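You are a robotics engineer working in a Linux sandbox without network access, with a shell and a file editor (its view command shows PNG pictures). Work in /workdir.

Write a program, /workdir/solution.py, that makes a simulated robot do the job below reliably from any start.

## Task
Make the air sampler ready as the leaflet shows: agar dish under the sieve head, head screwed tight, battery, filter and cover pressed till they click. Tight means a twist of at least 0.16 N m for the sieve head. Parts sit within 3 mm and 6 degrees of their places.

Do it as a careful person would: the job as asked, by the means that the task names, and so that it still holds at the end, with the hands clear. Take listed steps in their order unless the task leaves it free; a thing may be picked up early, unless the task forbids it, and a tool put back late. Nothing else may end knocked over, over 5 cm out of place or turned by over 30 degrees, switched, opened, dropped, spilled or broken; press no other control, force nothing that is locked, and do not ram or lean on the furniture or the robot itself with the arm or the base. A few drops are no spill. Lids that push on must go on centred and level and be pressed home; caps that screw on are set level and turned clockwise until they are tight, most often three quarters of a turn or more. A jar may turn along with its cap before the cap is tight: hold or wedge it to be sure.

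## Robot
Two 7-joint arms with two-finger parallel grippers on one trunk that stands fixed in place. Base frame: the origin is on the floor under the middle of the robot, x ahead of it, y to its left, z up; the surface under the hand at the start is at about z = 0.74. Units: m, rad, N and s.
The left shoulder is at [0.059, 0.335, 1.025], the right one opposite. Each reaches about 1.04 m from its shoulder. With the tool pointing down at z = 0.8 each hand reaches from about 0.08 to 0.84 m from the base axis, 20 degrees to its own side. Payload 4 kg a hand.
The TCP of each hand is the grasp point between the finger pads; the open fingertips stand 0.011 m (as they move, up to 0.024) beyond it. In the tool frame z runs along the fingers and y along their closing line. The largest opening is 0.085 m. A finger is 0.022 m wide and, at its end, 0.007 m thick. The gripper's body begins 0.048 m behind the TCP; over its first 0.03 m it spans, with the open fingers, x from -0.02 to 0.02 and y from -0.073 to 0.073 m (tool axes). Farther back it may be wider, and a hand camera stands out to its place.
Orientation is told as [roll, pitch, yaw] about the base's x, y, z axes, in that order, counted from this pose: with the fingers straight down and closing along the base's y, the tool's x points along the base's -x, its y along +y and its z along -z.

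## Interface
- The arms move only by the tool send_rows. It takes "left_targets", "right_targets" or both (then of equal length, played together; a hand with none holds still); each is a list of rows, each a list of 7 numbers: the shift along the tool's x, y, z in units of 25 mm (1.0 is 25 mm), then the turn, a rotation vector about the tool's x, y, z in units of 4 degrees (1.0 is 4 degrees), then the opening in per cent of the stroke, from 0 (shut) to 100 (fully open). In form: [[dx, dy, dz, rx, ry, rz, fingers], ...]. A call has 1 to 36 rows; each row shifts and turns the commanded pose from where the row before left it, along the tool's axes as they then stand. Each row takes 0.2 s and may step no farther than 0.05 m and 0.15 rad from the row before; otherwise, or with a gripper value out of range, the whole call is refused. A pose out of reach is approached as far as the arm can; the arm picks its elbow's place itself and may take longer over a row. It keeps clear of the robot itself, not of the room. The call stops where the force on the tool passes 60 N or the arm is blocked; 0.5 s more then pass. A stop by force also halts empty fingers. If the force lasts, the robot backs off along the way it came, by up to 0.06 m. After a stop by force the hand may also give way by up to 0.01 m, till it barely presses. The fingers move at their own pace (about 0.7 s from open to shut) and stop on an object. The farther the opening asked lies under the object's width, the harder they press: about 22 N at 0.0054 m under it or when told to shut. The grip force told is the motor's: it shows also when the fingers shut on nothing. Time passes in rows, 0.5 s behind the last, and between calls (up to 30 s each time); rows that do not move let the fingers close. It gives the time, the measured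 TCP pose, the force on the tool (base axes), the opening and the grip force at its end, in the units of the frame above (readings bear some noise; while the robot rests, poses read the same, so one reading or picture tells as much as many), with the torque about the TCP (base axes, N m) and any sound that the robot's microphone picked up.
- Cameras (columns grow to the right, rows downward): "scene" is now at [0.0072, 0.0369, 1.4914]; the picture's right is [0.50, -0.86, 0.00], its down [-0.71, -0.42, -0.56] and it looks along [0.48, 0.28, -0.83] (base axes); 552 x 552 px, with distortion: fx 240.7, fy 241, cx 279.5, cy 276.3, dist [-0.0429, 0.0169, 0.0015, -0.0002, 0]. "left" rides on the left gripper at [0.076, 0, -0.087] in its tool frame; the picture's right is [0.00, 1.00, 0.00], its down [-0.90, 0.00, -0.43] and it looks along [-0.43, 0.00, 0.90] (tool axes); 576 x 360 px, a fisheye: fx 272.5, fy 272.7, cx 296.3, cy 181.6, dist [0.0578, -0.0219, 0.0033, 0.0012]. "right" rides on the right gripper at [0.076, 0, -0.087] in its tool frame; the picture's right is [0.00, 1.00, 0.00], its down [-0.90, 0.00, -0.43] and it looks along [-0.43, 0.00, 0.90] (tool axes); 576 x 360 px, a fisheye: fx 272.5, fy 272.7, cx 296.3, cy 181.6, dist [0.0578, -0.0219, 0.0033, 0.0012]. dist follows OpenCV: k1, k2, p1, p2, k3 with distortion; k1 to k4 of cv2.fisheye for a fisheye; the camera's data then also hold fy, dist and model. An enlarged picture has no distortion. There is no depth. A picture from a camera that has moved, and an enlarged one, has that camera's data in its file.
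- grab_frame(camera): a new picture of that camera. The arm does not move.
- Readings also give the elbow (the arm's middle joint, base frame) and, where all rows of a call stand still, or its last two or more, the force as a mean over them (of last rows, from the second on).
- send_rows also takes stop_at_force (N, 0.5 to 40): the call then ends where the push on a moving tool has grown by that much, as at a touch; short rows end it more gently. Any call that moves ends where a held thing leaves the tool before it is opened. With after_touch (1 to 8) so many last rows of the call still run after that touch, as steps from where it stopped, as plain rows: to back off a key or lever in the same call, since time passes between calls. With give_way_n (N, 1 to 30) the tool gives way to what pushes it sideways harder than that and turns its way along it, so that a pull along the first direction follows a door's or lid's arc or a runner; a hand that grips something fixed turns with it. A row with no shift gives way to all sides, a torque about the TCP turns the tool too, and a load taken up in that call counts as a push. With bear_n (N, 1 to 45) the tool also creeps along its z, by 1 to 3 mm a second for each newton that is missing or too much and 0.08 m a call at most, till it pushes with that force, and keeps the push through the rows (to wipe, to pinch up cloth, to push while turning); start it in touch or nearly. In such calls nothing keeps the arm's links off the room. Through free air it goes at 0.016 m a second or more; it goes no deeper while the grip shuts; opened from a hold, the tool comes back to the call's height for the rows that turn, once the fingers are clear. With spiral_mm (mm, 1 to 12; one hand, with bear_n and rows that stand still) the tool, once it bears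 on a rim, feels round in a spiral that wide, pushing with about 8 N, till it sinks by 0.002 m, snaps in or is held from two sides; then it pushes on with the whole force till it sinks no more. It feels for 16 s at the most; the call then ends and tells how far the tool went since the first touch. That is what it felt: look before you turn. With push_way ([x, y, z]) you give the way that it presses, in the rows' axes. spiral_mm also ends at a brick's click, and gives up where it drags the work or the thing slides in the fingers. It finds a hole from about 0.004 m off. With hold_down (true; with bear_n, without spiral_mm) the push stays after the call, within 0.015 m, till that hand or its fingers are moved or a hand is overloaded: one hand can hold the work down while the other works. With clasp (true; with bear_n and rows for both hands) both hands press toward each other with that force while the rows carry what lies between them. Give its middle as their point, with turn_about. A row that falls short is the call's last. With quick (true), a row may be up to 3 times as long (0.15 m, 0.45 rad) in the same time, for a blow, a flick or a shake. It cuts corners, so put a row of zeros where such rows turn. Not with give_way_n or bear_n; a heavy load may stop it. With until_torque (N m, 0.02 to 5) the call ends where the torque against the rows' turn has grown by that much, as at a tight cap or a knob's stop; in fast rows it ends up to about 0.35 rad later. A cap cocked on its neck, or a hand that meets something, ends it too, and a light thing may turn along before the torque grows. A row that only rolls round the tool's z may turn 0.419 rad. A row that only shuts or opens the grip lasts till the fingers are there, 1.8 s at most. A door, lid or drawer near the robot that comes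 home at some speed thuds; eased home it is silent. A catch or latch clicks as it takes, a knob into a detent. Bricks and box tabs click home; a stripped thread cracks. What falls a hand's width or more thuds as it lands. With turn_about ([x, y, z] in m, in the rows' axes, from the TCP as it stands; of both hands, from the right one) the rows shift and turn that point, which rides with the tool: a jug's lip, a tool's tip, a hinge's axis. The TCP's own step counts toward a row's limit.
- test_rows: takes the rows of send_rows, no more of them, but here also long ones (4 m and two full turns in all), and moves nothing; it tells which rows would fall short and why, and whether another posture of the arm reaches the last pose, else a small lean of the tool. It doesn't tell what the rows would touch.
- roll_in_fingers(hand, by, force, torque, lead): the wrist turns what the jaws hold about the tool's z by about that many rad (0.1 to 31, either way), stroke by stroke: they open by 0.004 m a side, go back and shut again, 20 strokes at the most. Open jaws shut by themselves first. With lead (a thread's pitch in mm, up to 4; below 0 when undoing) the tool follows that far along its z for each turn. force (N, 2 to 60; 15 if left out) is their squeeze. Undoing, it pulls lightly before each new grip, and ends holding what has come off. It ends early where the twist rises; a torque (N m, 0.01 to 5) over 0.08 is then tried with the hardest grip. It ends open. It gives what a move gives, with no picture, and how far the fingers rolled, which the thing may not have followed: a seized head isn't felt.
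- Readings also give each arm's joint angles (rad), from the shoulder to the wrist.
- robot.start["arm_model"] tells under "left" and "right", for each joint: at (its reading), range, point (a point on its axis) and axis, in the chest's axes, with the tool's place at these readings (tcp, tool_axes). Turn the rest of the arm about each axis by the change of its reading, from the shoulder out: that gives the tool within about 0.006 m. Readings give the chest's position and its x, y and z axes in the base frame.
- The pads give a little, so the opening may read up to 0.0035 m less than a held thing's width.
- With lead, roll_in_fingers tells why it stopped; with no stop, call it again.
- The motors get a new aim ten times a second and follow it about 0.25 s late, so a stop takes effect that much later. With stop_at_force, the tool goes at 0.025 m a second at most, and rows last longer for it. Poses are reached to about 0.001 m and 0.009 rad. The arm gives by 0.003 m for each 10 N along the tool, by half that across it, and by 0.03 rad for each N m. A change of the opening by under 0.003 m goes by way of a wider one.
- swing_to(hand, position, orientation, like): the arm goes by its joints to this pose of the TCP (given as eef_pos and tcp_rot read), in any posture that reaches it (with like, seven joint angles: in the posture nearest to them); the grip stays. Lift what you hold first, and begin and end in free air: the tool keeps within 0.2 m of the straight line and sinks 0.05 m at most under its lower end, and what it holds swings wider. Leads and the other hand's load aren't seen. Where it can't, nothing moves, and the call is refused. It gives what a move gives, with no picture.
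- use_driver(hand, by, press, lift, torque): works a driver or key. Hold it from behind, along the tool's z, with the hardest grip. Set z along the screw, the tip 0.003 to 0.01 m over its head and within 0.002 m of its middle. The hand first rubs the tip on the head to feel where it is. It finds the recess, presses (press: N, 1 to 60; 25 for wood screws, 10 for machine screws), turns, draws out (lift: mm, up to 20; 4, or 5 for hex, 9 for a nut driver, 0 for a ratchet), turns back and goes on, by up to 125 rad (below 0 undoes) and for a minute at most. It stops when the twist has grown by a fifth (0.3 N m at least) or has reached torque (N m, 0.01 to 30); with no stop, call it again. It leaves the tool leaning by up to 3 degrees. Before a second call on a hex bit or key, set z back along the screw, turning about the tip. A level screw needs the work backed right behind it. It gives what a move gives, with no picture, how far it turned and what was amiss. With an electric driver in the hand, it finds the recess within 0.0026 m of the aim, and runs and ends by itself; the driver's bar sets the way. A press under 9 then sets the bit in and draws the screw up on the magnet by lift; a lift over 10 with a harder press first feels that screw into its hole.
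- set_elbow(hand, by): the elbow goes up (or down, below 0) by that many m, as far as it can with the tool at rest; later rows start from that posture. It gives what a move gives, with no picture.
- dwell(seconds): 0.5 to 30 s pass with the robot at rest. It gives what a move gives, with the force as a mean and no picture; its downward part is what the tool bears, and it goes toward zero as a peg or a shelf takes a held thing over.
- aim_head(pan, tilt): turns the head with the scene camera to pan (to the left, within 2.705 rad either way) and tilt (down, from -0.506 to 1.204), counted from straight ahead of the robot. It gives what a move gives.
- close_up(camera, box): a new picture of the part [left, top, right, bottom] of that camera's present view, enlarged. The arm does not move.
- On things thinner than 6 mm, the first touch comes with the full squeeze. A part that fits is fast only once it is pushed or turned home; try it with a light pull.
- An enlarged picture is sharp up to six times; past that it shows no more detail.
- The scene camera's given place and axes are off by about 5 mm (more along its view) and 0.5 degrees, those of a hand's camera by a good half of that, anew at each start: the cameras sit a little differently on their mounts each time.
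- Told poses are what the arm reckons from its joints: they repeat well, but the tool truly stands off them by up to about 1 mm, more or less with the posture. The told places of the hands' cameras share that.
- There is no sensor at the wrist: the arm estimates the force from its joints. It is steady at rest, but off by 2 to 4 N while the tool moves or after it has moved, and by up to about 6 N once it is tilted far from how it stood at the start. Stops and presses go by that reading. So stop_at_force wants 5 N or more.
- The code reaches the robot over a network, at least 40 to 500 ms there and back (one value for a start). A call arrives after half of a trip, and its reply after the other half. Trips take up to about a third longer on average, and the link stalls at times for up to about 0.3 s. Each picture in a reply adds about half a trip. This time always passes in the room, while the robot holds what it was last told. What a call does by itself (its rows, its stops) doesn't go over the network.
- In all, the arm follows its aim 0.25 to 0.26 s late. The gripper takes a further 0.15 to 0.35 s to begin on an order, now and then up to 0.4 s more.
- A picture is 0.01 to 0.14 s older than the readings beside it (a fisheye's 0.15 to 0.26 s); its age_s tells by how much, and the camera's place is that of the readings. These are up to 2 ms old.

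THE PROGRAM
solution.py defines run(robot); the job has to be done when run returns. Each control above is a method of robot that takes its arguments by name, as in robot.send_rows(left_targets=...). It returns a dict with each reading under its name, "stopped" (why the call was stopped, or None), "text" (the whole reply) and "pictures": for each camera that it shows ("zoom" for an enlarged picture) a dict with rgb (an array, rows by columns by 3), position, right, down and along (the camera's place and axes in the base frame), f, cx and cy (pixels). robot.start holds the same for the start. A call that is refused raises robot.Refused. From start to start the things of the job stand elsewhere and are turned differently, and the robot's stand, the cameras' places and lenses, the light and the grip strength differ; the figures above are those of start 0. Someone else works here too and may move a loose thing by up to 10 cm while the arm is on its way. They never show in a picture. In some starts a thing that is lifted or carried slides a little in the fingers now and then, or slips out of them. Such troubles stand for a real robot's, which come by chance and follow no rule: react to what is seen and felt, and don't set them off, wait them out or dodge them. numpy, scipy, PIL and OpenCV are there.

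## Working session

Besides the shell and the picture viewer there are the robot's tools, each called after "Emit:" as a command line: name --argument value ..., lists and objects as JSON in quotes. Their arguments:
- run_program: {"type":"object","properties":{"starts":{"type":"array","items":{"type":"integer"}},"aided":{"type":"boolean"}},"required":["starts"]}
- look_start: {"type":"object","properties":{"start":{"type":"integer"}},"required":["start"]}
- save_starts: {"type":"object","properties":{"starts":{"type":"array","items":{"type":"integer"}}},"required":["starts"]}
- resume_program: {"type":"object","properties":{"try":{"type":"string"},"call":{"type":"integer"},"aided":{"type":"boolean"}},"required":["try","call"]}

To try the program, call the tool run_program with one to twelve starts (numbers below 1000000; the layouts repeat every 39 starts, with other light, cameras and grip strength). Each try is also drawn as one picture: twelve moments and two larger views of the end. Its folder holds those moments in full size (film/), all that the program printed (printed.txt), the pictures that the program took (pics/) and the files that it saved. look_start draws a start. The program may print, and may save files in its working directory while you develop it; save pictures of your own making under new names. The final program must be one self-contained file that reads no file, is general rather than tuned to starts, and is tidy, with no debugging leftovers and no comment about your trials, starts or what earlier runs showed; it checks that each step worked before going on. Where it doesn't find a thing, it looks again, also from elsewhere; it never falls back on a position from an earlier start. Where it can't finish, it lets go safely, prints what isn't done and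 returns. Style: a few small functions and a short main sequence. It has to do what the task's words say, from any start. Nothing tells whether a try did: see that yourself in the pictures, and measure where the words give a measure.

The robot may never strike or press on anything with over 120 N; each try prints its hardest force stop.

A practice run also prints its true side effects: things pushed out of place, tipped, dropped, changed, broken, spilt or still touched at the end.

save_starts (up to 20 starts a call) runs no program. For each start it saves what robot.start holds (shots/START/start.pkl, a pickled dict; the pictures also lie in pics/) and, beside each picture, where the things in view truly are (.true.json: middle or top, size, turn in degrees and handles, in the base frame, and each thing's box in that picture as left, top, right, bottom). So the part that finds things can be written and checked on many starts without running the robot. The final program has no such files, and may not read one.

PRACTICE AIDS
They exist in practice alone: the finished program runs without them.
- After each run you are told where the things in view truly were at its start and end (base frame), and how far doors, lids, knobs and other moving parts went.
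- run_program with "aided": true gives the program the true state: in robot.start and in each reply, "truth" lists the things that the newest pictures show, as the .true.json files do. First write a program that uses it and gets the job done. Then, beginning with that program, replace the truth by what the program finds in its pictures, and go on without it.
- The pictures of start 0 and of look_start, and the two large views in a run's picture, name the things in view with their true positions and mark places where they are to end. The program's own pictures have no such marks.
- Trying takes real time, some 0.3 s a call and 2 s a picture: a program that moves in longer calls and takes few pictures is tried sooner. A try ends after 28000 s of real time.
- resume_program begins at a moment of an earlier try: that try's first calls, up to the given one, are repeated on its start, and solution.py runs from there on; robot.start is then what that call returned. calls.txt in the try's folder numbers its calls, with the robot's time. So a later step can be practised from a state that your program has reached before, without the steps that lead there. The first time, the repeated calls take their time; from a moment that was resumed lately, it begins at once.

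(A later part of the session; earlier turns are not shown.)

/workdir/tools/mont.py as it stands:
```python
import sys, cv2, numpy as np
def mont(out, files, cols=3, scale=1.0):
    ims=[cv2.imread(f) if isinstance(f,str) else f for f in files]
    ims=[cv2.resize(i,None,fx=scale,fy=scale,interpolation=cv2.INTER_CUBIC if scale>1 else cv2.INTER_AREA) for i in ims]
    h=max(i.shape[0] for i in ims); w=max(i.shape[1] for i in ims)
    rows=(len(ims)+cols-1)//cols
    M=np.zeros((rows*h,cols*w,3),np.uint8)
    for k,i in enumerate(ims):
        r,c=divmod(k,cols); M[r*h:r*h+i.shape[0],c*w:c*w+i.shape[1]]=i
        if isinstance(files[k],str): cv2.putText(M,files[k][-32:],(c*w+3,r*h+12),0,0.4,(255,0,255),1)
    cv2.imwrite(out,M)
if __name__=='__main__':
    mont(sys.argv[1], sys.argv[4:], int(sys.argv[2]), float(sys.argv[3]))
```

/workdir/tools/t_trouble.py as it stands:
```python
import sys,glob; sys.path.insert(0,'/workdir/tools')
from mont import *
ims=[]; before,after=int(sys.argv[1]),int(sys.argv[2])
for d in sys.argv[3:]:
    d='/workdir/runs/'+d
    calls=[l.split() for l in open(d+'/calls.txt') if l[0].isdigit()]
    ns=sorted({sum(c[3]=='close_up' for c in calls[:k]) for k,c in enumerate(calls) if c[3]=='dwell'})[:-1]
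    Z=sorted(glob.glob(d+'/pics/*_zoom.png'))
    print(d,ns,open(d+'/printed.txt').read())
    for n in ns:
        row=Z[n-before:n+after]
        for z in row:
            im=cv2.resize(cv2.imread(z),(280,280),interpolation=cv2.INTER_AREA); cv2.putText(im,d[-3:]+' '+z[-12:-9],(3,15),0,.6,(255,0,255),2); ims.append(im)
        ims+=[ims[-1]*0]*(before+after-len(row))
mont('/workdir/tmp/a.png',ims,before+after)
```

View /workdir/tmp/a.png

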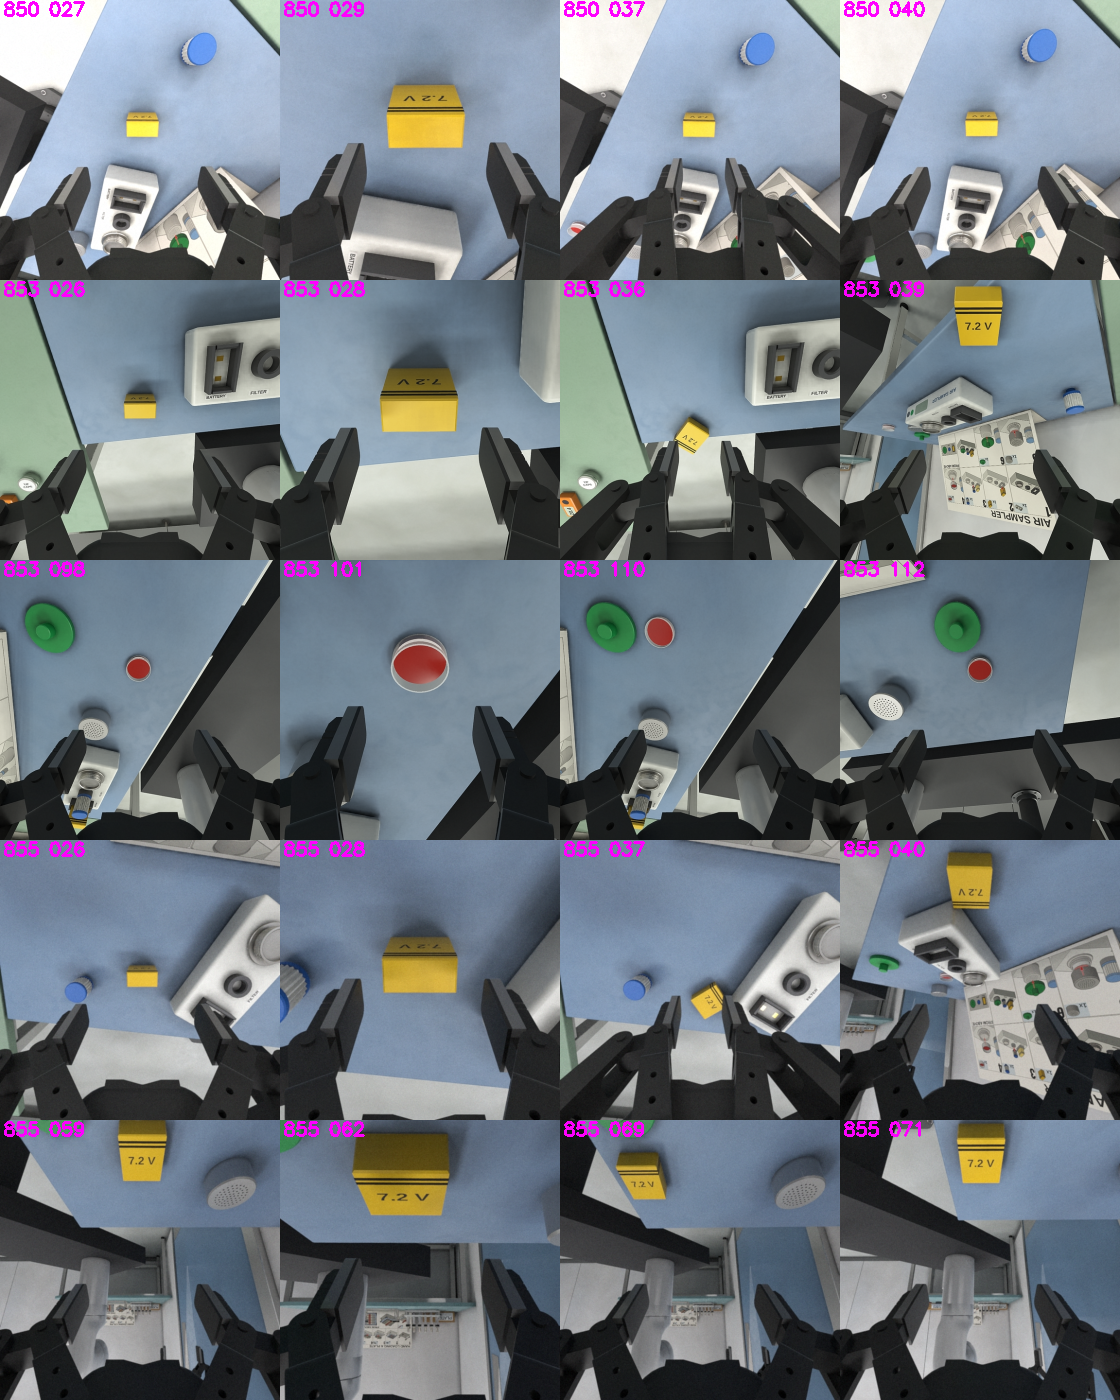

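Emit:
run_program --starts '[11700,11702,11705,11710,11712,11715,11717,11719,11721,11724,11726,11728]'

```text
start 11700: the program ran to its end; ended at 302 s after 163 calls; force stops 0; side effects: none; picture: runs/053_start11700/film.png
truly, at the start (base frame, m): air sampler middle [0.442, 0.315, 0.772], turned -66.0 degrees; agar dish middle [0.307, 0.207, 0.747], turned 32.0 degrees; battery pack middle [0.495, 0.626, 0.765], turned -16.0 degrees; exhaust filter middle [0.335, 0.548, 0.764], turned 86.0 degrees; sieve head middle [0.306, 0.315, 0.756], turned 169.0 degrees; dust cover middle [0.405, 0.125, 0.753], turned 119.0 degrees; leaflet middle [0.616, 0.342, 0.887], turned -90.0 degrees
truly, at the end (base frame, m): air sampler middle [0.442, 0.315, 0.772], turned -66.0 degrees; agar dish middle [0.465, 0.264, 0.807], turned 36.0 degrees; battery pack middle [0.415, 0.377, 0.813], turned -66.0 degrees; exhaust filter middle [0.438, 0.326, 0.814], turned 81.0 degrees; sieve head middle [0.465, 0.264, 0.808], turned 166.0 degrees; dust cover middle [0.465, 0.264, 0.831], turned 123.0 degrees; tin middle [0.178, 0.88, 0.748], turned -90.0 degrees; logger middle [0.108, 0.955, 0.748], turned -6.0 degrees
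The air sampler is ready.

start 11702: the program ran to its end; ended at 298 s after 164 calls; force stops 0; side effects: none; picture: runs/053_start11702/film.png
truly, at the start (base frame, m): air sampler middle [0.407, 0.376, 0.772], turned 29.0 degrees; agar dish middle [0.35, 0.198, 0.747], turned 79.0 degrees; battery pack middle [0.337, 0.593, 0.765], turned -126.0 degrees; exhaust filter middle [0.481, 0.567, 0.764], turned -127.0 degrees; sieve head middle [0.449, 0.226, 0.756], turned -88.0 degrees; dust cover middle [0.379, 0.112, 0.753], turned 35.0 degrees; leaflet middle [0.609, 0.367, 0.887], turned -91.0 degrees
truly, at the end (base frame, m): air sampler middle [0.407, 0.376, 0.772], turned 29.0 degrees; agar dish middle [0.456, 0.403, 0.807], turned 78.0 degrees; battery pack middle [0.348, 0.343, 0.814], turned -151.0 degrees; exhaust filter middle [0.397, 0.371, 0.814], turned -170.0 degrees; sieve head middle [0.455, 0.403, 0.808], turned -87.0 degrees; dust cover middle [0.455, 0.403, 0.831], turned 33.0 degrees; tin middle [0.178, 0.88, 0.748], turned -90.0 degrees; logger middle [0.108, 0.955, 0.748], turned -6.0 degrees
The air sampler is ready.

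start 11705: the program ran to its end; ended at 366 s after 189 calls; force stops 0; side effects: none; picture: runs/053_start11705/film.png
truly, at the start (base frame, m): air sampler middle [0.409, 0.281, 0.772], turned 87.0 degrees; agar dish middle [0.349, 0.074, 0.747], turned -4.0 degrees; battery pack middle [0.522, 0.55, 0.765], turned 163.0 degrees; exhaust filter middle [0.405, 0.448, 0.764], turned -88.0 degrees; sieve head middle [0.518, 0.233, 0.756], turned 123.0 degrees; dust cover middle [0.486, 0.121, 0.753], turned -105.0 degrees; leaflet middle [0.663, 0.31, 0.887], turned -90.0 degrees; tin middle [0.228, 0.83, 0.748], turned -90.0 degrees; desiccant middle [0.298, 0.9, 0.748], turned 7.0 degrees
truly, at the end (base frame, m): air sampler middle [0.409, 0.281, 0.772], turned 88.0 degrees; agar dish middle [0.412, 0.336, 0.807], turned -7.0 degrees; battery pack middle [0.406, 0.213, 0.814], turned 88.0 degrees; exhaust filter middle [0.408, 0.269, 0.814], turned -140.0 degrees; sieve head middle [0.411, 0.336, 0.808], turned 121.0 degrees; dust cover middle [0.411, 0.336, 0.831], turned -100.0 degrees; tin middle [0.228, 0.83, 0.748], turned -90.0 degrees; logger middle [0.158, 0.905, 0.748], turned -6.0 degrees
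The air sampler is ready.

start 11710: the program ran to its end; ended at 329 s after 165 calls; force stops 0; side effects: none; picture: runs/053_start11710/film.png
truly, at the start (base frame, m): air sampler middle [0.679, 0.244, 0.772], turned 26.0 degrees; agar dish middle [0.451, -0.002, 0.747], turned 136.0 degrees; battery pack middle [0.574, 0.116, 0.765], turned 41.0 degrees; exhaust filter middle [0.794, 0.068, 0.764], turned 119.0 degrees; sieve head middle [0.501, 0.098, 0.756], turned -129.0 degrees; dust cover middle [0.342, -0.135, 0.753], turned -102.0 degrees; leaflet middle [0.629, -0.127, 0.887], turned -137.0 degrees; tin middle [0.784, 0.602, 0.748], turned -135.0 degrees; logger middle [0.787, 0.705, 0.748], turned -51.0 degrees; desiccant middle [0.883, 0.602, 0.748], turned -38.0 degrees
truly, at the end (base frame, m): air sampler middle [0.679, 0.244, 0.772], turned 26.0 degrees; agar dish middle [0.728, 0.267, 0.807], turned -156.0 degrees; battery pack middle [0.617, 0.214, 0.813], turned 26.0 degrees; exhaust filter middle [0.668, 0.238, 0.814], turned 97.0 degrees; sieve head middle [0.728, 0.267, 0.808], turned -129.0 degrees; dust cover middle [0.728, 0.267, 0.831], turned -49.0 degrees; leaflet middle [0.629, -0.127, 0.887], turned -137.0 degrees
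The air sampler is ready.

start 11712: the program ran to its end; ended at 368 s after 186 calls; force stops 0; side effects: none; picture: runs/053_start11712/film.png
truly, at the start (base frame, m): air sampler middle [0.433, 0.366, 0.772], turned -126.0 degrees; agar dish middle [0.496, 0.103, 0.747], turned 59.0 degrees; battery pack middle [0.29, 0.27, 0.765], turned 167.0 degrees; exhaust filter middle [0.491, 0.545, 0.764], turned -173.0 degrees; sieve head middle [0.414, 0.059, 0.756], turned -173.0 degrees; dust cover middle [0.325, 0.133, 0.753], turned -38.0 degrees; leaflet middle [0.614, 0.305, 0.887], turned -89.0 degrees
truly, at the end (base frame, m): air sampler middle [0.432, 0.366, 0.772], turned -126.0 degrees; agar dish middle [0.4, 0.321, 0.807], turned 62.0 degrees; battery pack middle [0.473, 0.421, 0.814], turned -126.0 degrees; exhaust filter middle [0.44, 0.376, 0.814], turned -100.0 degrees; sieve head middle [0.4, 0.322, 0.808], turned -167.0 degrees; dust cover middle [0.4, 0.322, 0.831], turned -37.0 degrees; tin middle [0.178, 0.83, 0.748], turned -90.0 degrees; logger middle [0.108, 0.905, 0.748], turned -6.0 degrees; desiccant middle [0.248, 0.9, 0.748], turned 7.0 degrees
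Trouble: the filter is no longer where it was
The air sampler is ready.

start 11715: the program ran to its end; ended at 370 s after 182 calls; force stops 0; side effects: none; picture: runs/053_start11715/film.png
truly, at the start (base frame, m): air sampler middle [0.513, -0.146, 0.772], turned 152.0 degrees; agar dish middle [0.497, -0.354, 0.747], turned -101.0 degrees; battery pack middle [0.653, 0.022, 0.765], turned -120.0 degrees; exhaust filter middle [0.708, 0.046, 0.764], turned 122.0 degrees; sieve head middle [0.572, -0.006, 0.756], turned -178.0 degrees; dust cover middle [0.342, -0.183, 0.753], turned -173.0 degrees; leaflet middle [0.775, -0.161, 0.887], turned -135.0 degrees
truly, at the end (base frame, m): air sampler middle [0.513, -0.146, 0.772], turned 152.0 degrees; agar dish middle [0.464, -0.121, 0.807], turned -100.0 degrees; battery pack middle [0.573, -0.178, 0.813], turned 152.0 degrees; exhaust filter middle [0.523, -0.152, 0.814], turned 22.0 degrees; sieve head middle [0.464, -0.121, 0.808], turned -177.0 degrees; dust cover middle [0.464, -0.121, 0.831], turned -171.0 degrees
Trouble: the filter is no longer where it was
The air sampler is ready.

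start 11717: the program ran to its end; ended at 368 s after 180 calls; force stops 0; side effects: none; picture: runs/053_start11717/film.png
truly, at the start (base frame, m): air sampler middle [0.685, 0.055, 0.772], turned 62.0 degrees; agar dish middle [0.315, -0.118, 0.747], turned -80.0 degrees; battery pack middle [0.664, 0.24, 0.765], turned 29.0 degrees; exhaust filter middle [0.461, 0.035, 0.764], turned -103.0 degrees; sieve head middle [0.492, -0.172, 0.756], turned 83.0 degrees; dust cover middle [0.355, -0.205, 0.753], turned -12.0 degrees; leaflet middle [0.724, -0.144, 0.887], turned -135.0 degrees
truly, at the end (base frame, m): air sampler middle [0.685, 0.055, 0.772], turned 62.0 degrees; agar dish middle [0.711, 0.104, 0.807], turned -79.0 degrees; battery pack middle [0.652, -0.005, 0.814], turned 62.0 degrees; exhaust filter middle [0.679, 0.045, 0.814], turned -151.0 degrees; sieve head middle [0.711, 0.104, 0.808], turned 90.0 degrees; dust cover middle [0.711, 0.104, 0.831], turned 44.0 degrees
Trouble: the left fingers did not close on the part
The air sampler is ready.

start 11719: the program ran to its end; ended at 320 s after 163 calls; force stops 0; side effects: none; picture: runs/053_start11719/film.png
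truly, at the start (base frame, m): air sampler middle [0.755, 0.242, 0.772], turned 139.0 degrees; agar dish middle [0.445, -0.074, 0.747], turned 69.0 degrees; battery pack middle [0.57, 0.011, 0.765], turned 96.0 degrees; exhaust filter middle [0.704, 0.107, 0.764], turned 120.0 degrees; sieve head middle [0.66, 0.163, 0.756], turned -124.0 degrees; dust cover middle [0.336, -0.033, 0.753], turned 62.0 degrees; leaflet middle [0.709, -0.088, 0.887], turned -134.0 degrees; tin middle [0.783, 0.602, 0.748], turned -135.0 degrees
truly, at the end (base frame, m): air sampler middle [0.755, 0.242, 0.772], turned 139.0 degrees; agar dish middle [0.714, 0.278, 0.807], turned 69.0 degrees; battery pack middle [0.806, 0.197, 0.814], turned 138.0 degrees; exhaust filter middle [0.764, 0.234, 0.814], turned 128.0 degrees; sieve head middle [0.714, 0.278, 0.808], turned -124.0 degrees; dust cover middle [0.714, 0.278, 0.831], turned 61.0 degrees
The air sampler is ready.

start 11721: the program ran to its end; ended at 372 s after 175 calls; force stops 0; side effects: none; picture: runs/053_start11721/film.png
truly, at the start (base frame, m): air sampler middle [0.623, -0.061, 0.772], turned 32.0 degrees; agar dish middle [0.406, -0.131, 0.747], turned -56.0 degrees; battery pack middle [0.806, 0.168, 0.765], turned -34.0 degrees; exhaust filter middle [0.735, 0.115, 0.764], turned -127.0 degrees; sieve head middle [0.343, -0.216, 0.756], turned -95.0 degrees; dust cover middle [0.422, -0.318, 0.753], turned -94.0 degrees; leaflet middle [0.699, -0.207, 0.887], turned -136.0 degrees
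truly, at the end (base frame, m): air sampler middle [0.623, -0.061, 0.772], turned 32.0 degrees; agar dish middle [0.671, -0.032, 0.807], turned -73.0 degrees; battery pack middle [0.565, -0.096, 0.813], turned 32.0 degrees; exhaust filter middle [0.613, -0.067, 0.814], turned -123.0 degrees; sieve head middle [0.67, -0.032, 0.808], turned -105.0 degrees; dust cover middle [0.67, -0.032, 0.831], turned -97.0 degrees
truly, parts that move: sample box right lid wing turns from 90 (shut) to 0 (open) degrees: 0 at the start, 0 to 0 on the way, 0 at the end; sample box right back ear turns from 90 (shut) to 0 (open) degrees: 0 at the start, 0 to 0 on the way, 0 at the end
The air sampler is ready.

start 11724: the program ran to its end; ended at 394 s after 173 calls; force stops 0; side effects: none; picture: runs/053_start11724/film.png
truly, at the start (base frame, m): air sampler middle [0.576, 0.204, 0.772], turned 122.0 degrees; agar dish middle [0.36, -0.024, 0.747], turned -11.0 degrees; battery pack middle [0.69, 0.274, 0.765], turned 149.0 degrees; exhaust filter middle [0.729, 0.207, 0.764], turned 20.0 degrees; sieve head middle [0.498, 0.04, 0.756], turned -116.0 degrees; dust cover middle [0.434, 0.107, 0.753], turned 22.0 degrees; leaflet middle [0.724, -0.003, 0.887], turned -135.0 degrees
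truly, at the end (base frame, m): air sampler middle [0.576, 0.204, 0.772], turned 122.0 degrees; agar dish middle [0.548, 0.252, 0.807], turned -8.0 degrees; battery pack middle [0.612, 0.147, 0.813], turned 122.0 degrees; exhaust filter middle [0.583, 0.194, 0.814], turned -3.0 degrees; sieve head middle [0.547, 0.251, 0.808], turned -106.0 degrees; dust cover middle [0.547, 0.251, 0.831], turned 23.0 degrees
Trouble: the filter is no longer where it was
The air sampler is ready.

start 11726: the program ran to its end; ended at 373 s after 198 calls; force stops 0; side effects: none; picture: runs/053_start11726/film.png
truly, at the start (base frame, m): air sampler middle [0.626, 0.048, 0.772], turned -117.0 degrees; agar dish middle [0.424, -0.033, 0.747], turned -54.0 degrees; battery pack middle [0.497, 0.112, 0.765], turned 103.0 degrees; exhaust filter middle [0.73, 0.348, 0.764], turned -91.0 degrees; sieve head middle [0.515, -0.108, 0.756], turned 41.0 degrees; dust cover middle [0.342, -0.112, 0.753], turned -129.0 degrees; leaflet middle [0.724, -0.073, 0.887], turned -135.0 degrees
truly, at the end (base frame, m): air sampler middle [0.625, 0.048, 0.772], turned -117.0 degrees; agar dish middle [0.601, -0.001, 0.807], turned -55.0 degrees; battery pack middle [0.656, 0.109, 0.813], turned 63.0 degrees; exhaust filter middle [0.631, 0.059, 0.814], turned -78.0 degrees; sieve head middle [0.601, -0.001, 0.808], turned 41.0 degrees; dust cover middle [0.601, -0.001, 0.831], turned -129.0 degrees
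truly, parts that move: sample box right back ear turns from 90 (shut) to 0 (open) degrees: 0 at the start, 0 to 0 on the way, 0 at the end; sample box right lid wing turns from 90 (shut) to 0 (open) degrees: 0 at the start, 0 to 0 on the way, 0 at the end; sample box right side turns from 90 (shut) to 0 (open) degrees: 0 at the start, 0 to 0 on the way, 0 at the end
The air sampler is ready.

start 11728: the program ran to its end; ended at 360 s after 170 calls; force stops 0; side effects: none; picture: runs/053_start11728/film.png
truly, at the start (base frame, m): air sampler middle [0.669, -0.044, 0.772], turned -129.0 degrees; agar dish middle [0.432, -0.251, 0.747], turned -38.0 degrees; battery pack middle [0.62, 0.049, 0.765], turned -124.0 degrees; exhaust filter middle [0.8, 0.117, 0.764], turned -106.0 degrees; sieve head middle [0.451, -0.089, 0.756], turned 141.0 degrees; dust cover middle [0.539, -0.155, 0.753], turned -1.0 degrees; leaflet middle [0.813, -0.104, 0.887], turned -136.0 degrees
truly, at the end (base frame, m): air sampler middle [0.669, -0.044, 0.772], turned -129.0 degrees; agar dish middle [0.635, -0.087, 0.807], turned -38.0 degrees; battery pack middle [0.711, 0.009, 0.814], turned -129.0 degrees; exhaust filter middle [0.676, -0.035, 0.814], turned -88.0 degrees; sieve head middle [0.634, -0.087, 0.808], turned 147.0 degrees; dust cover middle [0.634, -0.087, 0.831], turned 1.0 degrees
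The air sampler is ready.
```

Emit:
run_program --starts '[11730,11732,11733,11735,11718,250013,333347,418902,507761,640058,777214,912345]'

```text
start 11730: the program ran to its end; ended at 394 s after 166 calls; force stops 0; side effects: none; picture: runs/054_start11730/film.png
truly, at the start (base frame, m): air sampler middle [0.529, 0.075, 0.772], turned -120.0 degrees; agar dish middle [0.461, -0.123, 0.747], turned 18.0 degrees; battery pack middle [0.742, 0.209, 0.765], turned -59.0 degrees; exhaust filter middle [0.727, 0.107, 0.764], turned -58.0 degrees; sieve head middle [0.429, -0.046, 0.756], turned 131.0 degrees; dust cover middle [0.283, -0.101, 0.753], turned 42.0 degrees; leaflet middle [0.717, -0.063, 0.887], turned -136.0 degrees
truly, at the end (base frame, m): air sampler middle [0.529, 0.075, 0.772], turned -120.0 degrees; agar dish middle [0.502, 0.028, 0.807], turned 14.0 degrees; battery pack middle [0.563, 0.134, 0.813], turned 60.0 degrees; exhaust filter middle [0.535, 0.086, 0.814], turned -58.0 degrees; sieve head middle [0.502, 0.028, 0.808], turned 128.0 degrees; dust cover middle [0.502, 0.028, 0.831], turned 40.0 degrees
The air sampler is ready.

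start 11732: the program ran to its end; ended at 349 s after 176 calls; force stops 0; side effects: none; picture: runs/054_start11732/film.png
truly, at the start (base frame, m): air sampler middle [0.333, 0.385, 0.772], turned 11.0 degrees; agar dish middle [0.339, 0.494, 0.747], turned -94.0 degrees; battery pack middle [0.423, 0.618, 0.765], turned -74.0 degrees; exhaust filter middle [0.411, 0.52, 0.764], turned -85.0 degrees; sieve head middle [0.308, 0.23, 0.756], turned 170.0 degrees; dust cover middle [0.533, 0.156, 0.753], turned -27.0 degrees; leaflet middle [0.549, 0.488, 0.887], turned -88.0 degrees
truly, at the end (base frame, m): air sampler middle [0.333, 0.385, 0.772], turned 11.0 degrees; agar dish middle [0.388, 0.396, 0.807], turned -94.0 degrees; battery pack middle [0.267, 0.373, 0.814], turned -169.0 degrees; exhaust filter middle [0.322, 0.383, 0.814], turned -86.0 degrees; sieve head middle [0.387, 0.396, 0.808], turned -175.0 degrees; dust cover middle [0.387, 0.396, 0.831], turned 4.0 degrees; tin middle [0.128, 0.93, 0.748], turned -90.0 degrees
Trouble: the head is no longer where it was
The air sampler is ready.

start 11733: the program ran to its end; ended at 357 s after 168 calls; force stops 0; side effects: none; picture: runs/054_start11733/film.png
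truly, at the start (base frame, m): air sampler middle [0.649, 0.221, 0.772], turned 111.0 degrees; agar dish middle [0.43, -0.096, 0.747], turned 34.0 degrees; battery pack middle [0.799, 0.274, 0.765], turned 73.0 degrees; exhaust filter middle [0.533, 0.141, 0.764], turned -88.0 degrees; sieve head middle [0.478, -0.175, 0.756], turned 55.0 degrees; dust cover middle [0.484, -0.031, 0.753], turned 149.0 degrees; leaflet middle [0.704, -0.006, 0.887], turned -137.0 degrees
truly, at the end (base frame, m): air sampler middle [0.649, 0.221, 0.772], turned 111.0 degrees; agar dish middle [0.63, 0.273, 0.807], turned 35.0 degrees; battery pack middle [0.673, 0.158, 0.813], turned 110.0 degrees; exhaust filter middle [0.653, 0.21, 0.814], turned -57.0 degrees; sieve head middle [0.63, 0.273, 0.808], turned 55.0 degrees; dust cover middle [0.63, 0.273, 0.831], turned 149.0 degrees
Trouble: the left hand has no clear way
The air sampler is ready.

start 11735: the program ran to its end; ended at 347 s after 164 calls; force stops 0; side effects: none; picture: runs/054_start11735/film.png
truly, at the start (base frame, m): air sampler middle [0.382, 0.369, 0.772], turned -116.0 degrees; agar dish middle [0.242, 0.394, 0.747], turned 174.0 degrees; battery pack middle [0.365, 0.666, 0.765], turned 42.0 degrees; exhaust filter middle [0.333, 0.586, 0.764], turned 14.0 degrees; sieve head middle [0.37, 0.169, 0.756], turned -48.0 degrees; dust cover middle [0.328, 0.047, 0.753], turned -45.0 degrees; leaflet middle [0.559, 0.35, 0.887], turned -90.0 degrees
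truly, at the end (base frame, m): air sampler middle [0.382, 0.369, 0.772], turned -116.0 degrees; agar dish middle [0.358, 0.319, 0.807], turned 178.0 degrees; battery pack middle [0.412, 0.43, 0.813], turned 64.0 degrees; exhaust filter middle [0.387, 0.379, 0.814], turned 18.0 degrees; sieve head middle [0.357, 0.319, 0.808], turned -46.0 degrees; dust cover middle [0.357, 0.319, 0.831], turned -42.0 degrees; tin middle [0.128, 0.88, 0.748], turned -90.0 degrees; logger middle [0.058, 0.955, 0.748], turned -6.0 degrees
truly, parts that move: sample box right lid wing turns from 90 (shut) to 0 (open) degrees: 0 at the start, 0 to 0 on the way, 0 at the end; sample box right back ear turns from 90 (shut) to 0 (open) degrees: 0 at the start, 0 to 0 on the way, 0 at the end; sample box right side turns from 90 (shut) to 0 (open) degrees: 0 at the start, 0 to 0 on the way, 0 at the end
The air sampler is ready.

start 11718: the program ran to its end; ended at 359 s after 171 calls; force stops 0; side effects: none; picture: runs/054_start11718/film.png
truly, at the start (base frame, m): air sampler middle [0.45, 0.28, 0.772], turned -23.0 degrees; agar dish middle [0.495, 0.036, 0.747], turned -87.0 degrees; battery pack middle [0.346, 0.455, 0.765], turned -119.0 degrees; exhaust filter middle [0.47, 0.57, 0.764], turned -85.0 degrees; sieve head middle [0.486, 0.116, 0.756], turned -140.0 degrees; dust cover middle [0.368, 0.016, 0.753], turned 47.0 degrees; leaflet middle [0.652, 0.305, 0.887], turned -87.0 degrees
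truly, at the end (base frame, m): air sampler middle [0.45, 0.28, 0.772], turned -23.0 degrees; agar dish middle [0.501, 0.258, 0.807], turned -90.0 degrees; battery pack middle [0.387, 0.306, 0.813], turned 157.0 degrees; exhaust filter middle [0.439, 0.284, 0.814], turned -88.0 degrees; sieve head middle [0.501, 0.258, 0.808], turned -143.0 degrees; dust cover middle [0.501, 0.258, 0.831], turned 53.0 degrees; tin middle [0.228, 0.83, 0.748], turned -90.0 degrees; logger middle [0.158, 0.905, 0.748], turned -6.0 degrees
Trouble: the filter is no longer where it was
The air sampler is ready.

start 250013: the program ran to its end; ended at 365 s after 185 calls; force stops 0; side effects: none; picture: runs/054_start250013/film.png
truly, at the start (base frame, m): air sampler middle [0.563, -0.144, 0.772], turned 46.0 degrees; agar dish middle [0.417, -0.282, 0.747], turned -116.0 degrees; battery pack middle [0.693, 0.132, 0.765], turned 13.0 degrees; exhaust filter middle [0.663, -0.015, 0.764], turned 49.0 degrees; sieve head middle [0.473, -0.051, 0.756], turned 113.0 degrees; dust cover middle [0.294, -0.233, 0.753], turned -108.0 degrees; leaflet middle [0.788, -0.118, 0.887], turned -138.0 degrees
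truly, at the end (base frame, m): air sampler middle [0.563, -0.143, 0.772], turned 46.0 degrees; agar dish middle [0.602, -0.104, 0.807], turned -111.0 degrees; battery pack middle [0.516, -0.192, 0.814], turned 46.0 degrees; exhaust filter middle [0.555, -0.152, 0.814], turned 175.0 degrees; sieve head middle [0.602, -0.104, 0.808], turned 115.0 degrees; dust cover middle [0.602, -0.104, 0.831], turned -91.0 degrees
Trouble: the right fingers did not close on the part
The air sampler is ready.

start 333347: the program ran to its end; ended at 356 s after 173 calls; force stops 0; side effects: none; picture: runs/054_start333347/film.png
truly, at the start (base frame, m): air sampler middle [0.319, 0.406, 0.772], turned -91.0 degrees; agar dish middle [0.3, 0.1, 0.747], turned 77.0 degrees; battery pack middle [0.276, 0.579, 0.765], turned 173.0 degrees; exhaust filter middle [0.462, 0.636, 0.764], turned -136.0 degrees; sieve head middle [0.341, 0.229, 0.756], turned -57.0 degrees; dust cover middle [0.433, 0.088, 0.753], turned -111.0 degrees; leaflet middle [0.553, 0.323, 0.887], turned -90.0 degrees
truly, at the end (base frame, m): air sampler middle [0.319, 0.406, 0.772], turned -91.0 degrees; agar dish middle [0.319, 0.351, 0.807], turned 85.0 degrees; battery pack middle [0.32, 0.474, 0.814], turned -91.0 degrees; exhaust filter middle [0.319, 0.418, 0.814], turned -129.0 degrees; sieve head middle [0.319, 0.351, 0.808], turned -58.0 degrees; dust cover middle [0.319, 0.351, 0.831], turned -171.0 degrees; tin middle [0.128, 0.83, 0.748], turned -90.0 degrees; logger middle [0.058, 0.905, 0.748], turned -6.0 degrees; desiccant middle [0.198, 0.9, 0.748], turned 7.0 degrees
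truly, parts that move: sample box right back ear turns from 90 (shut) to 0 (open) degrees: 0 at the start, 0 to 0 on the way, 0 at the end; sample box right lid wing turns from 90 (shut) to 0 (open) degrees: 0 at the start, 0 to 0 on the way, 0 at the end; sample box right side turns from 90 (shut) to 0 (open) degrees: 0 at the start, 0 to 0 on the way, 0 at the end
Trouble: the filter is no longer where it was
The air sampler is ready.

start 418902: the program ran to its end; ended at 480 s after 220 calls; force stops 0; side effects: none; picture: runs/054_start418902/film.png
truly, at the start (base frame, m): air sampler middle [0.345, 0.317, 0.772], turned -32.0 degrees; agar dish middle [0.434, 0.185, 0.747], turned 82.0 degrees; battery pack middle [0.306, 0.491, 0.765], turned -122.0 degrees; exhaust filter middle [0.289, 0.554, 0.764], turned 172.0 degrees; sieve head middle [0.319, 0.096, 0.756], turned 141.0 degrees; dust cover middle [0.442, 0.089, 0.753], turned 60.0 degrees; leaflet middle [0.549, 0.395, 0.887], turned -88.0 degrees
truly, at the end (base frame, m): air sampler middle [0.345, 0.317, 0.772], turned -32.0 degrees; agar dish middle [0.392, 0.288, 0.807], turned 84.0 degrees; battery pack middle [0.287, 0.353, 0.814], turned -32.0 degrees; exhaust filter middle [0.335, 0.324, 0.814], turned 8.0 degrees; sieve head middle [0.392, 0.288, 0.808], turned 144.0 degrees; dust cover middle [0.392, 0.288, 0.831], turned 64.0 degrees; tin middle [0.128, 0.88, 0.748], turned -90.0 degrees; logger middle [0.058, 0.955, 0.748], turned -6.0 degrees
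truly, parts that move: sample box right lid wing turns from 90 (shut) to 0 (open) degrees: 0 at the start, 0 to 0 on the way, 0 at the end; sample box right back ear turns from 90 (shut) to 0 (open) degrees: 0 at the start, 0 to 0 on the way, 0 at the end; sample box right side turns from 90 (shut) to 0 (open) degrees: 0 at the start, 0 to 0 on the way, 0 at the end
Trouble: stopped in row 1 (left hand): the held thing left the tool; the commanded pose is now the measured one
Trouble: stopped in row 24 (left hand): the held thing left the tool; the commanded pose is now the measured one
The air sampler is ready.

start 507761: the program ran to its end; ended at 392 s after 167 calls; force stops 0; side effects: none; picture: runs/054_start507761/film.png
truly, at the start (base frame, m): air sampler middle [0.563, -0.039, 0.772], turned 123.0 degrees; agar dish middle [0.487, -0.148, 0.747], turned 150.0 degrees; battery pack middle [0.746, 0.179, 0.765], turned -175.0 degrees; exhaust filter middle [0.65, 0.103, 0.764], turned -95.0 degrees; sieve head middle [0.713, 0.03, 0.756], turned -87.0 degrees; dust cover middle [0.458, -0.243, 0.753], turned 91.0 degrees; leaflet middle [0.717, -0.154, 0.887], turned -135.0 degrees
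truly, at the end (base frame, m): air sampler middle [0.563, -0.039, 0.772], turned 123.0 degrees; agar dish middle [0.534, 0.007, 0.807], turned 155.0 degrees; battery pack middle [0.6, -0.096, 0.814], turned 123.0 degrees; exhaust filter middle [0.569, -0.049, 0.814], turned -93.0 degrees; sieve head middle [0.533, 0.007, 0.808], turned -84.0 degrees; dust cover middle [0.533, 0.007, 0.831], turned 96.0 degrees
The air sampler is ready.

start 640058: the program ran to its end; ended at 363 s after 189 calls; force stops 0; side effects: none; picture: runs/054_start640058/film.png
truly, at the start (base frame, m): air sampler middle [0.667, 0.1, 0.772], turned -115.0 degrees; agar dish middle [0.467, -0.055, 0.747], turned 130.0 degrees; battery pack middle [0.541, -0.008, 0.765], turned -107.0 degrees; exhaust filter middle [0.733, 0.268, 0.764], turned -59.0 degrees; sieve head middle [0.604, 0.224, 0.756], turned 137.0 degrees; dust cover middle [0.496, -0.185, 0.753], turned 99.0 degrees; leaflet middle [0.759, -0.038, 0.887], turned -135.0 degrees
truly, at the end (base frame, m): air sampler middle [0.667, 0.1, 0.772], turned -115.0 degrees; agar dish middle [0.644, 0.049, 0.807], turned 124.0 degrees; battery pack middle [0.696, 0.161, 0.814], turned -115.0 degrees; exhaust filter middle [0.672, 0.111, 0.814], turned -63.0 degrees; sieve head middle [0.644, 0.05, 0.808], turned 141.0 degrees; dust cover middle [0.644, 0.05, 0.831], turned 101.0 degrees
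The air sampler is ready.

start 777214: the program ran to its end; ended at 442 s after 213 calls; force stops 0; side effects: none; picture: runs/054_start777214/film.png
truly, at the start (base frame, m): air sampler middle [0.517, -0.092, 0.772], turned -30.0 degrees; agar dish middle [0.57, 0.026, 0.747], turned 78.0 degrees; battery pack middle [0.643, 0.055, 0.765], turned -121.0 degrees; exhaust filter middle [0.619, 0.141, 0.764], turned 40.0 degrees; sieve head middle [0.434, -0.253, 0.756], turned -118.0 degrees; dust cover middle [0.331, -0.195, 0.753], turned 16.0 degrees; leaflet middle [0.724, -0.144, 0.887], turned -135.0 degrees
truly, at the end (base frame, m): air sampler middle [0.517, -0.092, 0.772], turned -30.0 degrees; agar dish middle [0.564, -0.119, 0.807], turned 79.0 degrees; battery pack middle [0.458, -0.058, 0.814], turned 150.0 degrees; exhaust filter middle [0.506, -0.086, 0.814], turned -29.0 degrees; sieve head middle [0.564, -0.119, 0.808], turned -121.0 degrees; dust cover middle [0.564, -0.119, 0.831], turned 13.0 degrees
Trouble: stopped in row 8 (left hand): the held thing left the tool; the commanded pose is now the measured one
Trouble: the head is no longer where it was
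Trouble: stopped in row 6 (right hand): the held thing left the tool; the commanded pose is now the measured one
The air sampler is ready.

start 912345: the program ran to its end; ended at 449 s after 203 calls; force stops 0; side effects: none; picture: runs/054_start912345/film.png
truly, at the start (base frame, m): air sampler middle [0.45, 0.28, 0.772], turned -23.0 degrees; agar dish middle [0.495, 0.036, 0.747], turned -87.0 degrees; battery pack middle [0.346, 0.455, 0.765], turned -119.0 degrees; exhaust filter middle [0.47, 0.57, 0.764], turned -85.0 degrees; sieve head middle [0.486, 0.116, 0.756], turned -140.0 degrees; dust cover middle [0.368, 0.016, 0.753], turned 47.0 degrees; leaflet middle [0.652, 0.305, 0.887], turned -87.0 degrees
truly, at the end (base frame, m): air sampler middle [0.45, 0.28, 0.772], turned -23.0 degrees; agar dish middle [0.501, 0.258, 0.807], turned -27.0 degrees; battery pack middle [0.387, 0.306, 0.814], turned 158.0 degrees; exhaust filter middle [0.439, 0.285, 0.814], turned 108.0 degrees; sieve head middle [0.501, 0.259, 0.808], turned -129.0 degrees; dust cover middle [0.501, 0.259, 0.831], turned 45.0 degrees; tin middle [0.228, 0.83, 0.748], turned -90.0 degrees; logger middle [0.158, 0.905, 0.748], turned -6.0 degrees
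truly, parts that move: sample box right back ear turns from 90 (shut) to 0 (open) degrees: 0 at the start, 0 to 0 on the way, 0 at the end; sample box right lid wing turns from 90 (shut) to 0 (open) degrees: 0 at the start, 0 to 0 on the way, 0 at the end; sample box right side turns from 90 (shut) to 0 (open) degrees: 0 at the start, 0 to 0 on the way, 0 at the end
Trouble: the filter is no longer where it was
Trouble: stopped in row 6 (left hand): the held thing left the tool; the commanded pose is now the measured one
The air sampler is ready.
```

```bash
cd /workdir && python3 tools/t_trouble.py 2 2 054_start418902 054_start777214 054_start912345 >/dev/null; ls runs/054_start418902; tail -n 32 runs/054_start418902/calls.txt | cut -c1-220; for d in runs/05[1-4]_start*; do n=$(grep -c "held thing left" $d/printed.txt); m=$(grep -c "did not close" $d/printed.txt); k=$(grep -c "met something" $d/printed.txt); r=$(tail -n1 $d/printed.txt); [ "$n$m$k" != "000" ] && echo "$d slips $n missed $m met $k : $r"; done; grep -L "is ready" runs/05[1-4]_start*/printed.txt; cmp solution.py tmp/final_v5.py && echo same
```

```text
calls.txt
film
film.png
pics
printed.txt
solution.py
189 427.9 s send_rows
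190 428.8 s send_rows
191 430.1 s send_rows
192 431.4 s send_rows
193 433.3 s send_rows
194 434.1 s send_rows
195 435.0 s send_rows
196 435.9 s send_rows
197 437.4 s send_rows
198 438.5 s send_rows
199 440.0 s send_rows
200 440.2 s close_up
201 444.6 s send_rows
202 444.8 s close_up
203 448.0 s send_rows
204 448.2 s close_up
205 451.3 s send_rows
206 453.6 s send_rows
207 455.5 s send_rows
208 458.4 s send_rows
209 458.6 s close_up
210 459.5 s close_up
211 460.6 s send_rows
212 462.9 s send_rows
213 463.1 s close_up
214 468.6 s send_rows
215 470.5 s send_rows
216 471.8 s send_rows
217 472.0 s close_up
218 474.2 s dwell
219 475.4 s dwell
220 480.0 s send_rows
runs/051_start3937 slips 0 missed 1 met 0 : The air sampler is ready.
runs/051_start3938 slips 0 missed 1 met 0 : The air sampler is ready.
runs/051_start7801 slips 1 missed 0 met 0 : The air sampler is ready.
runs/051_start7804 slips 1 missed 0 met 0 : The air sampler is ready.
runs/051_start7818 slips 1 missed 0 met 0 : Not fitted and secured: battery, filter, dish, head, cover
runs/052_start7850 slips 1 missed 0 met 0 : The air sampler is ready.
runs/052_start7853 slips 1 missed 1 met 0 : The air sampler is ready.
runs/052_start7855 slips 1 missed 0 met 0 : The air sampler is ready.
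runs/053_start11717 slips 0 missed 1 met 0 : The air sampler is ready.
runs/054_start250013 slips 0 missed 1 met 0 : The air sampler is ready.
runs/054_start418902 slips 2 missed 0 met 0 : The air sampler is ready.
runs/054_start777214 slips 2 missed 0 met 0 : The air sampler is ready.
runs/054_start912345 slips 1 missed 0 met 0 : The air sampler is ready.
runs/051_start7818/printed.txt
same
```

View /workdir/tmp/a.png

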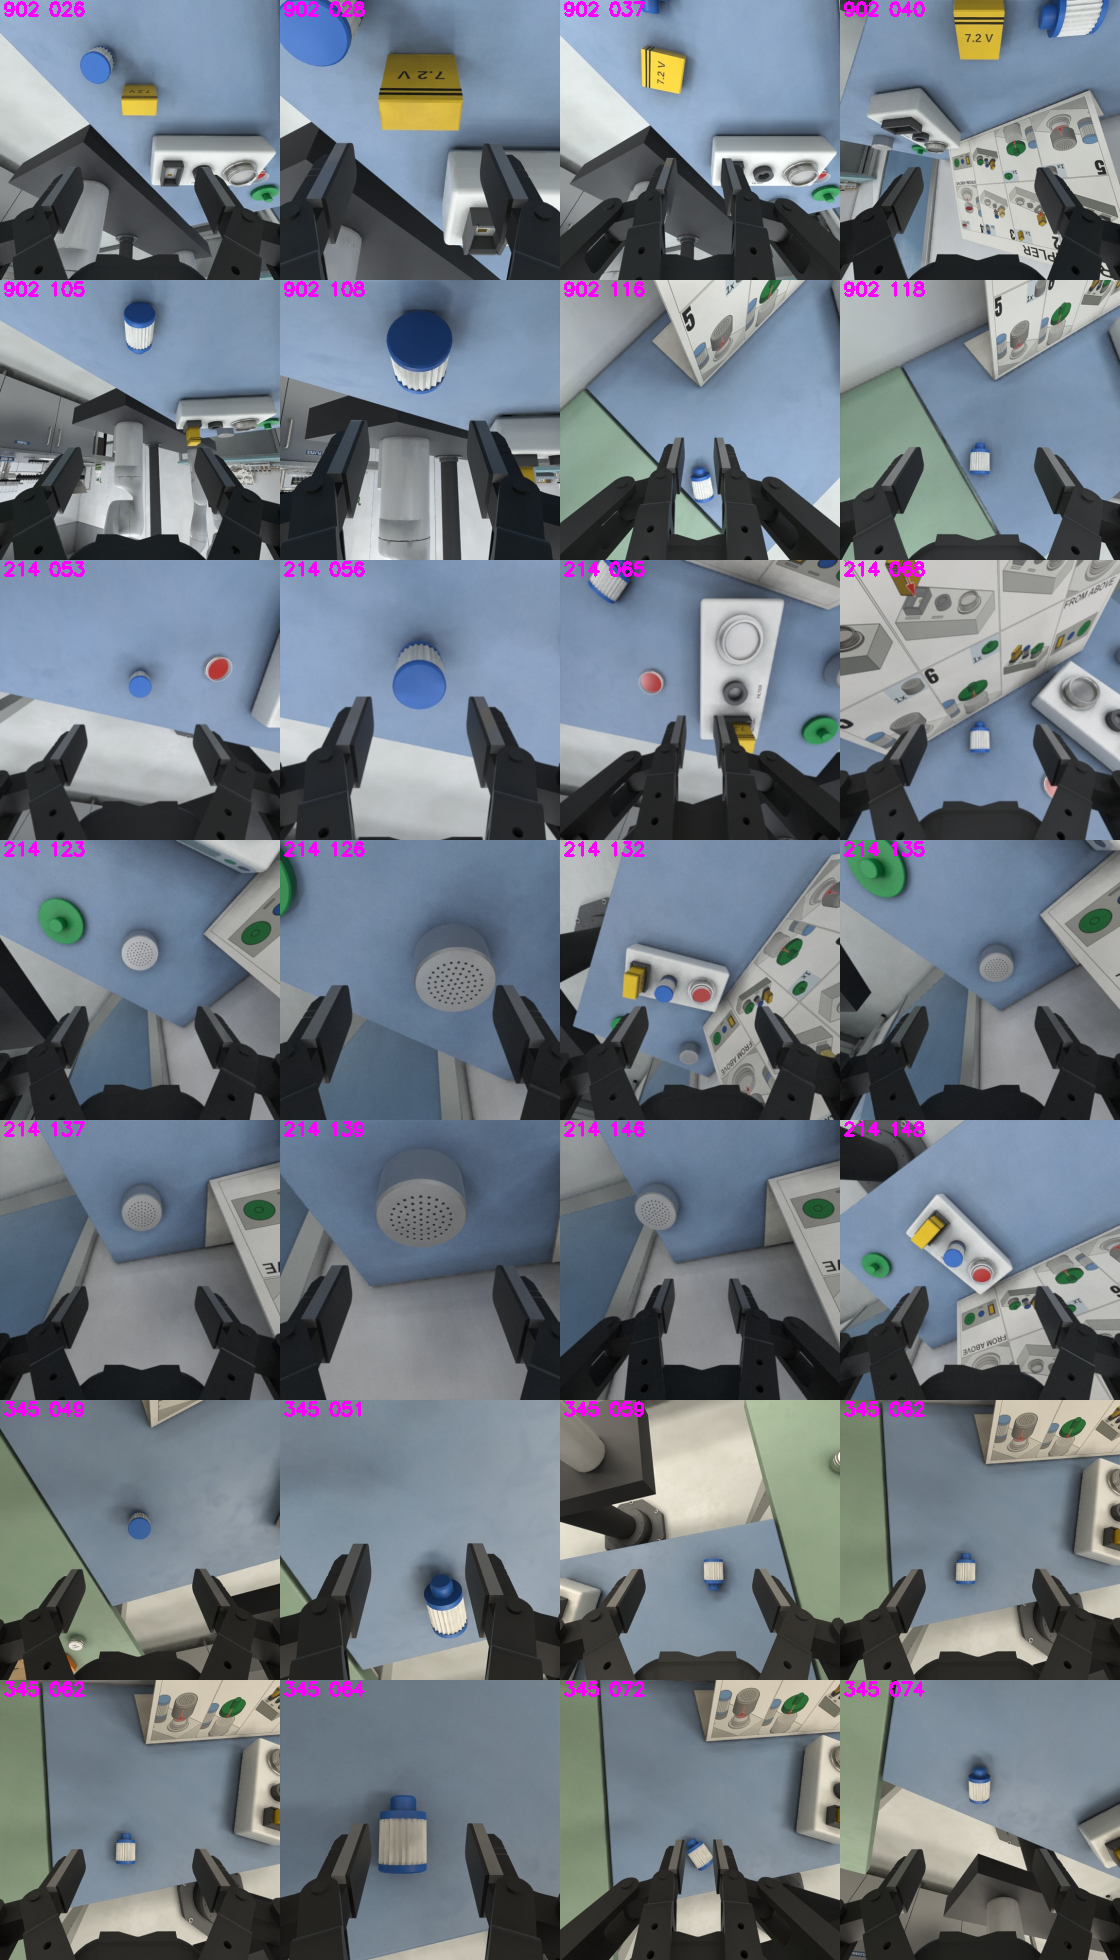

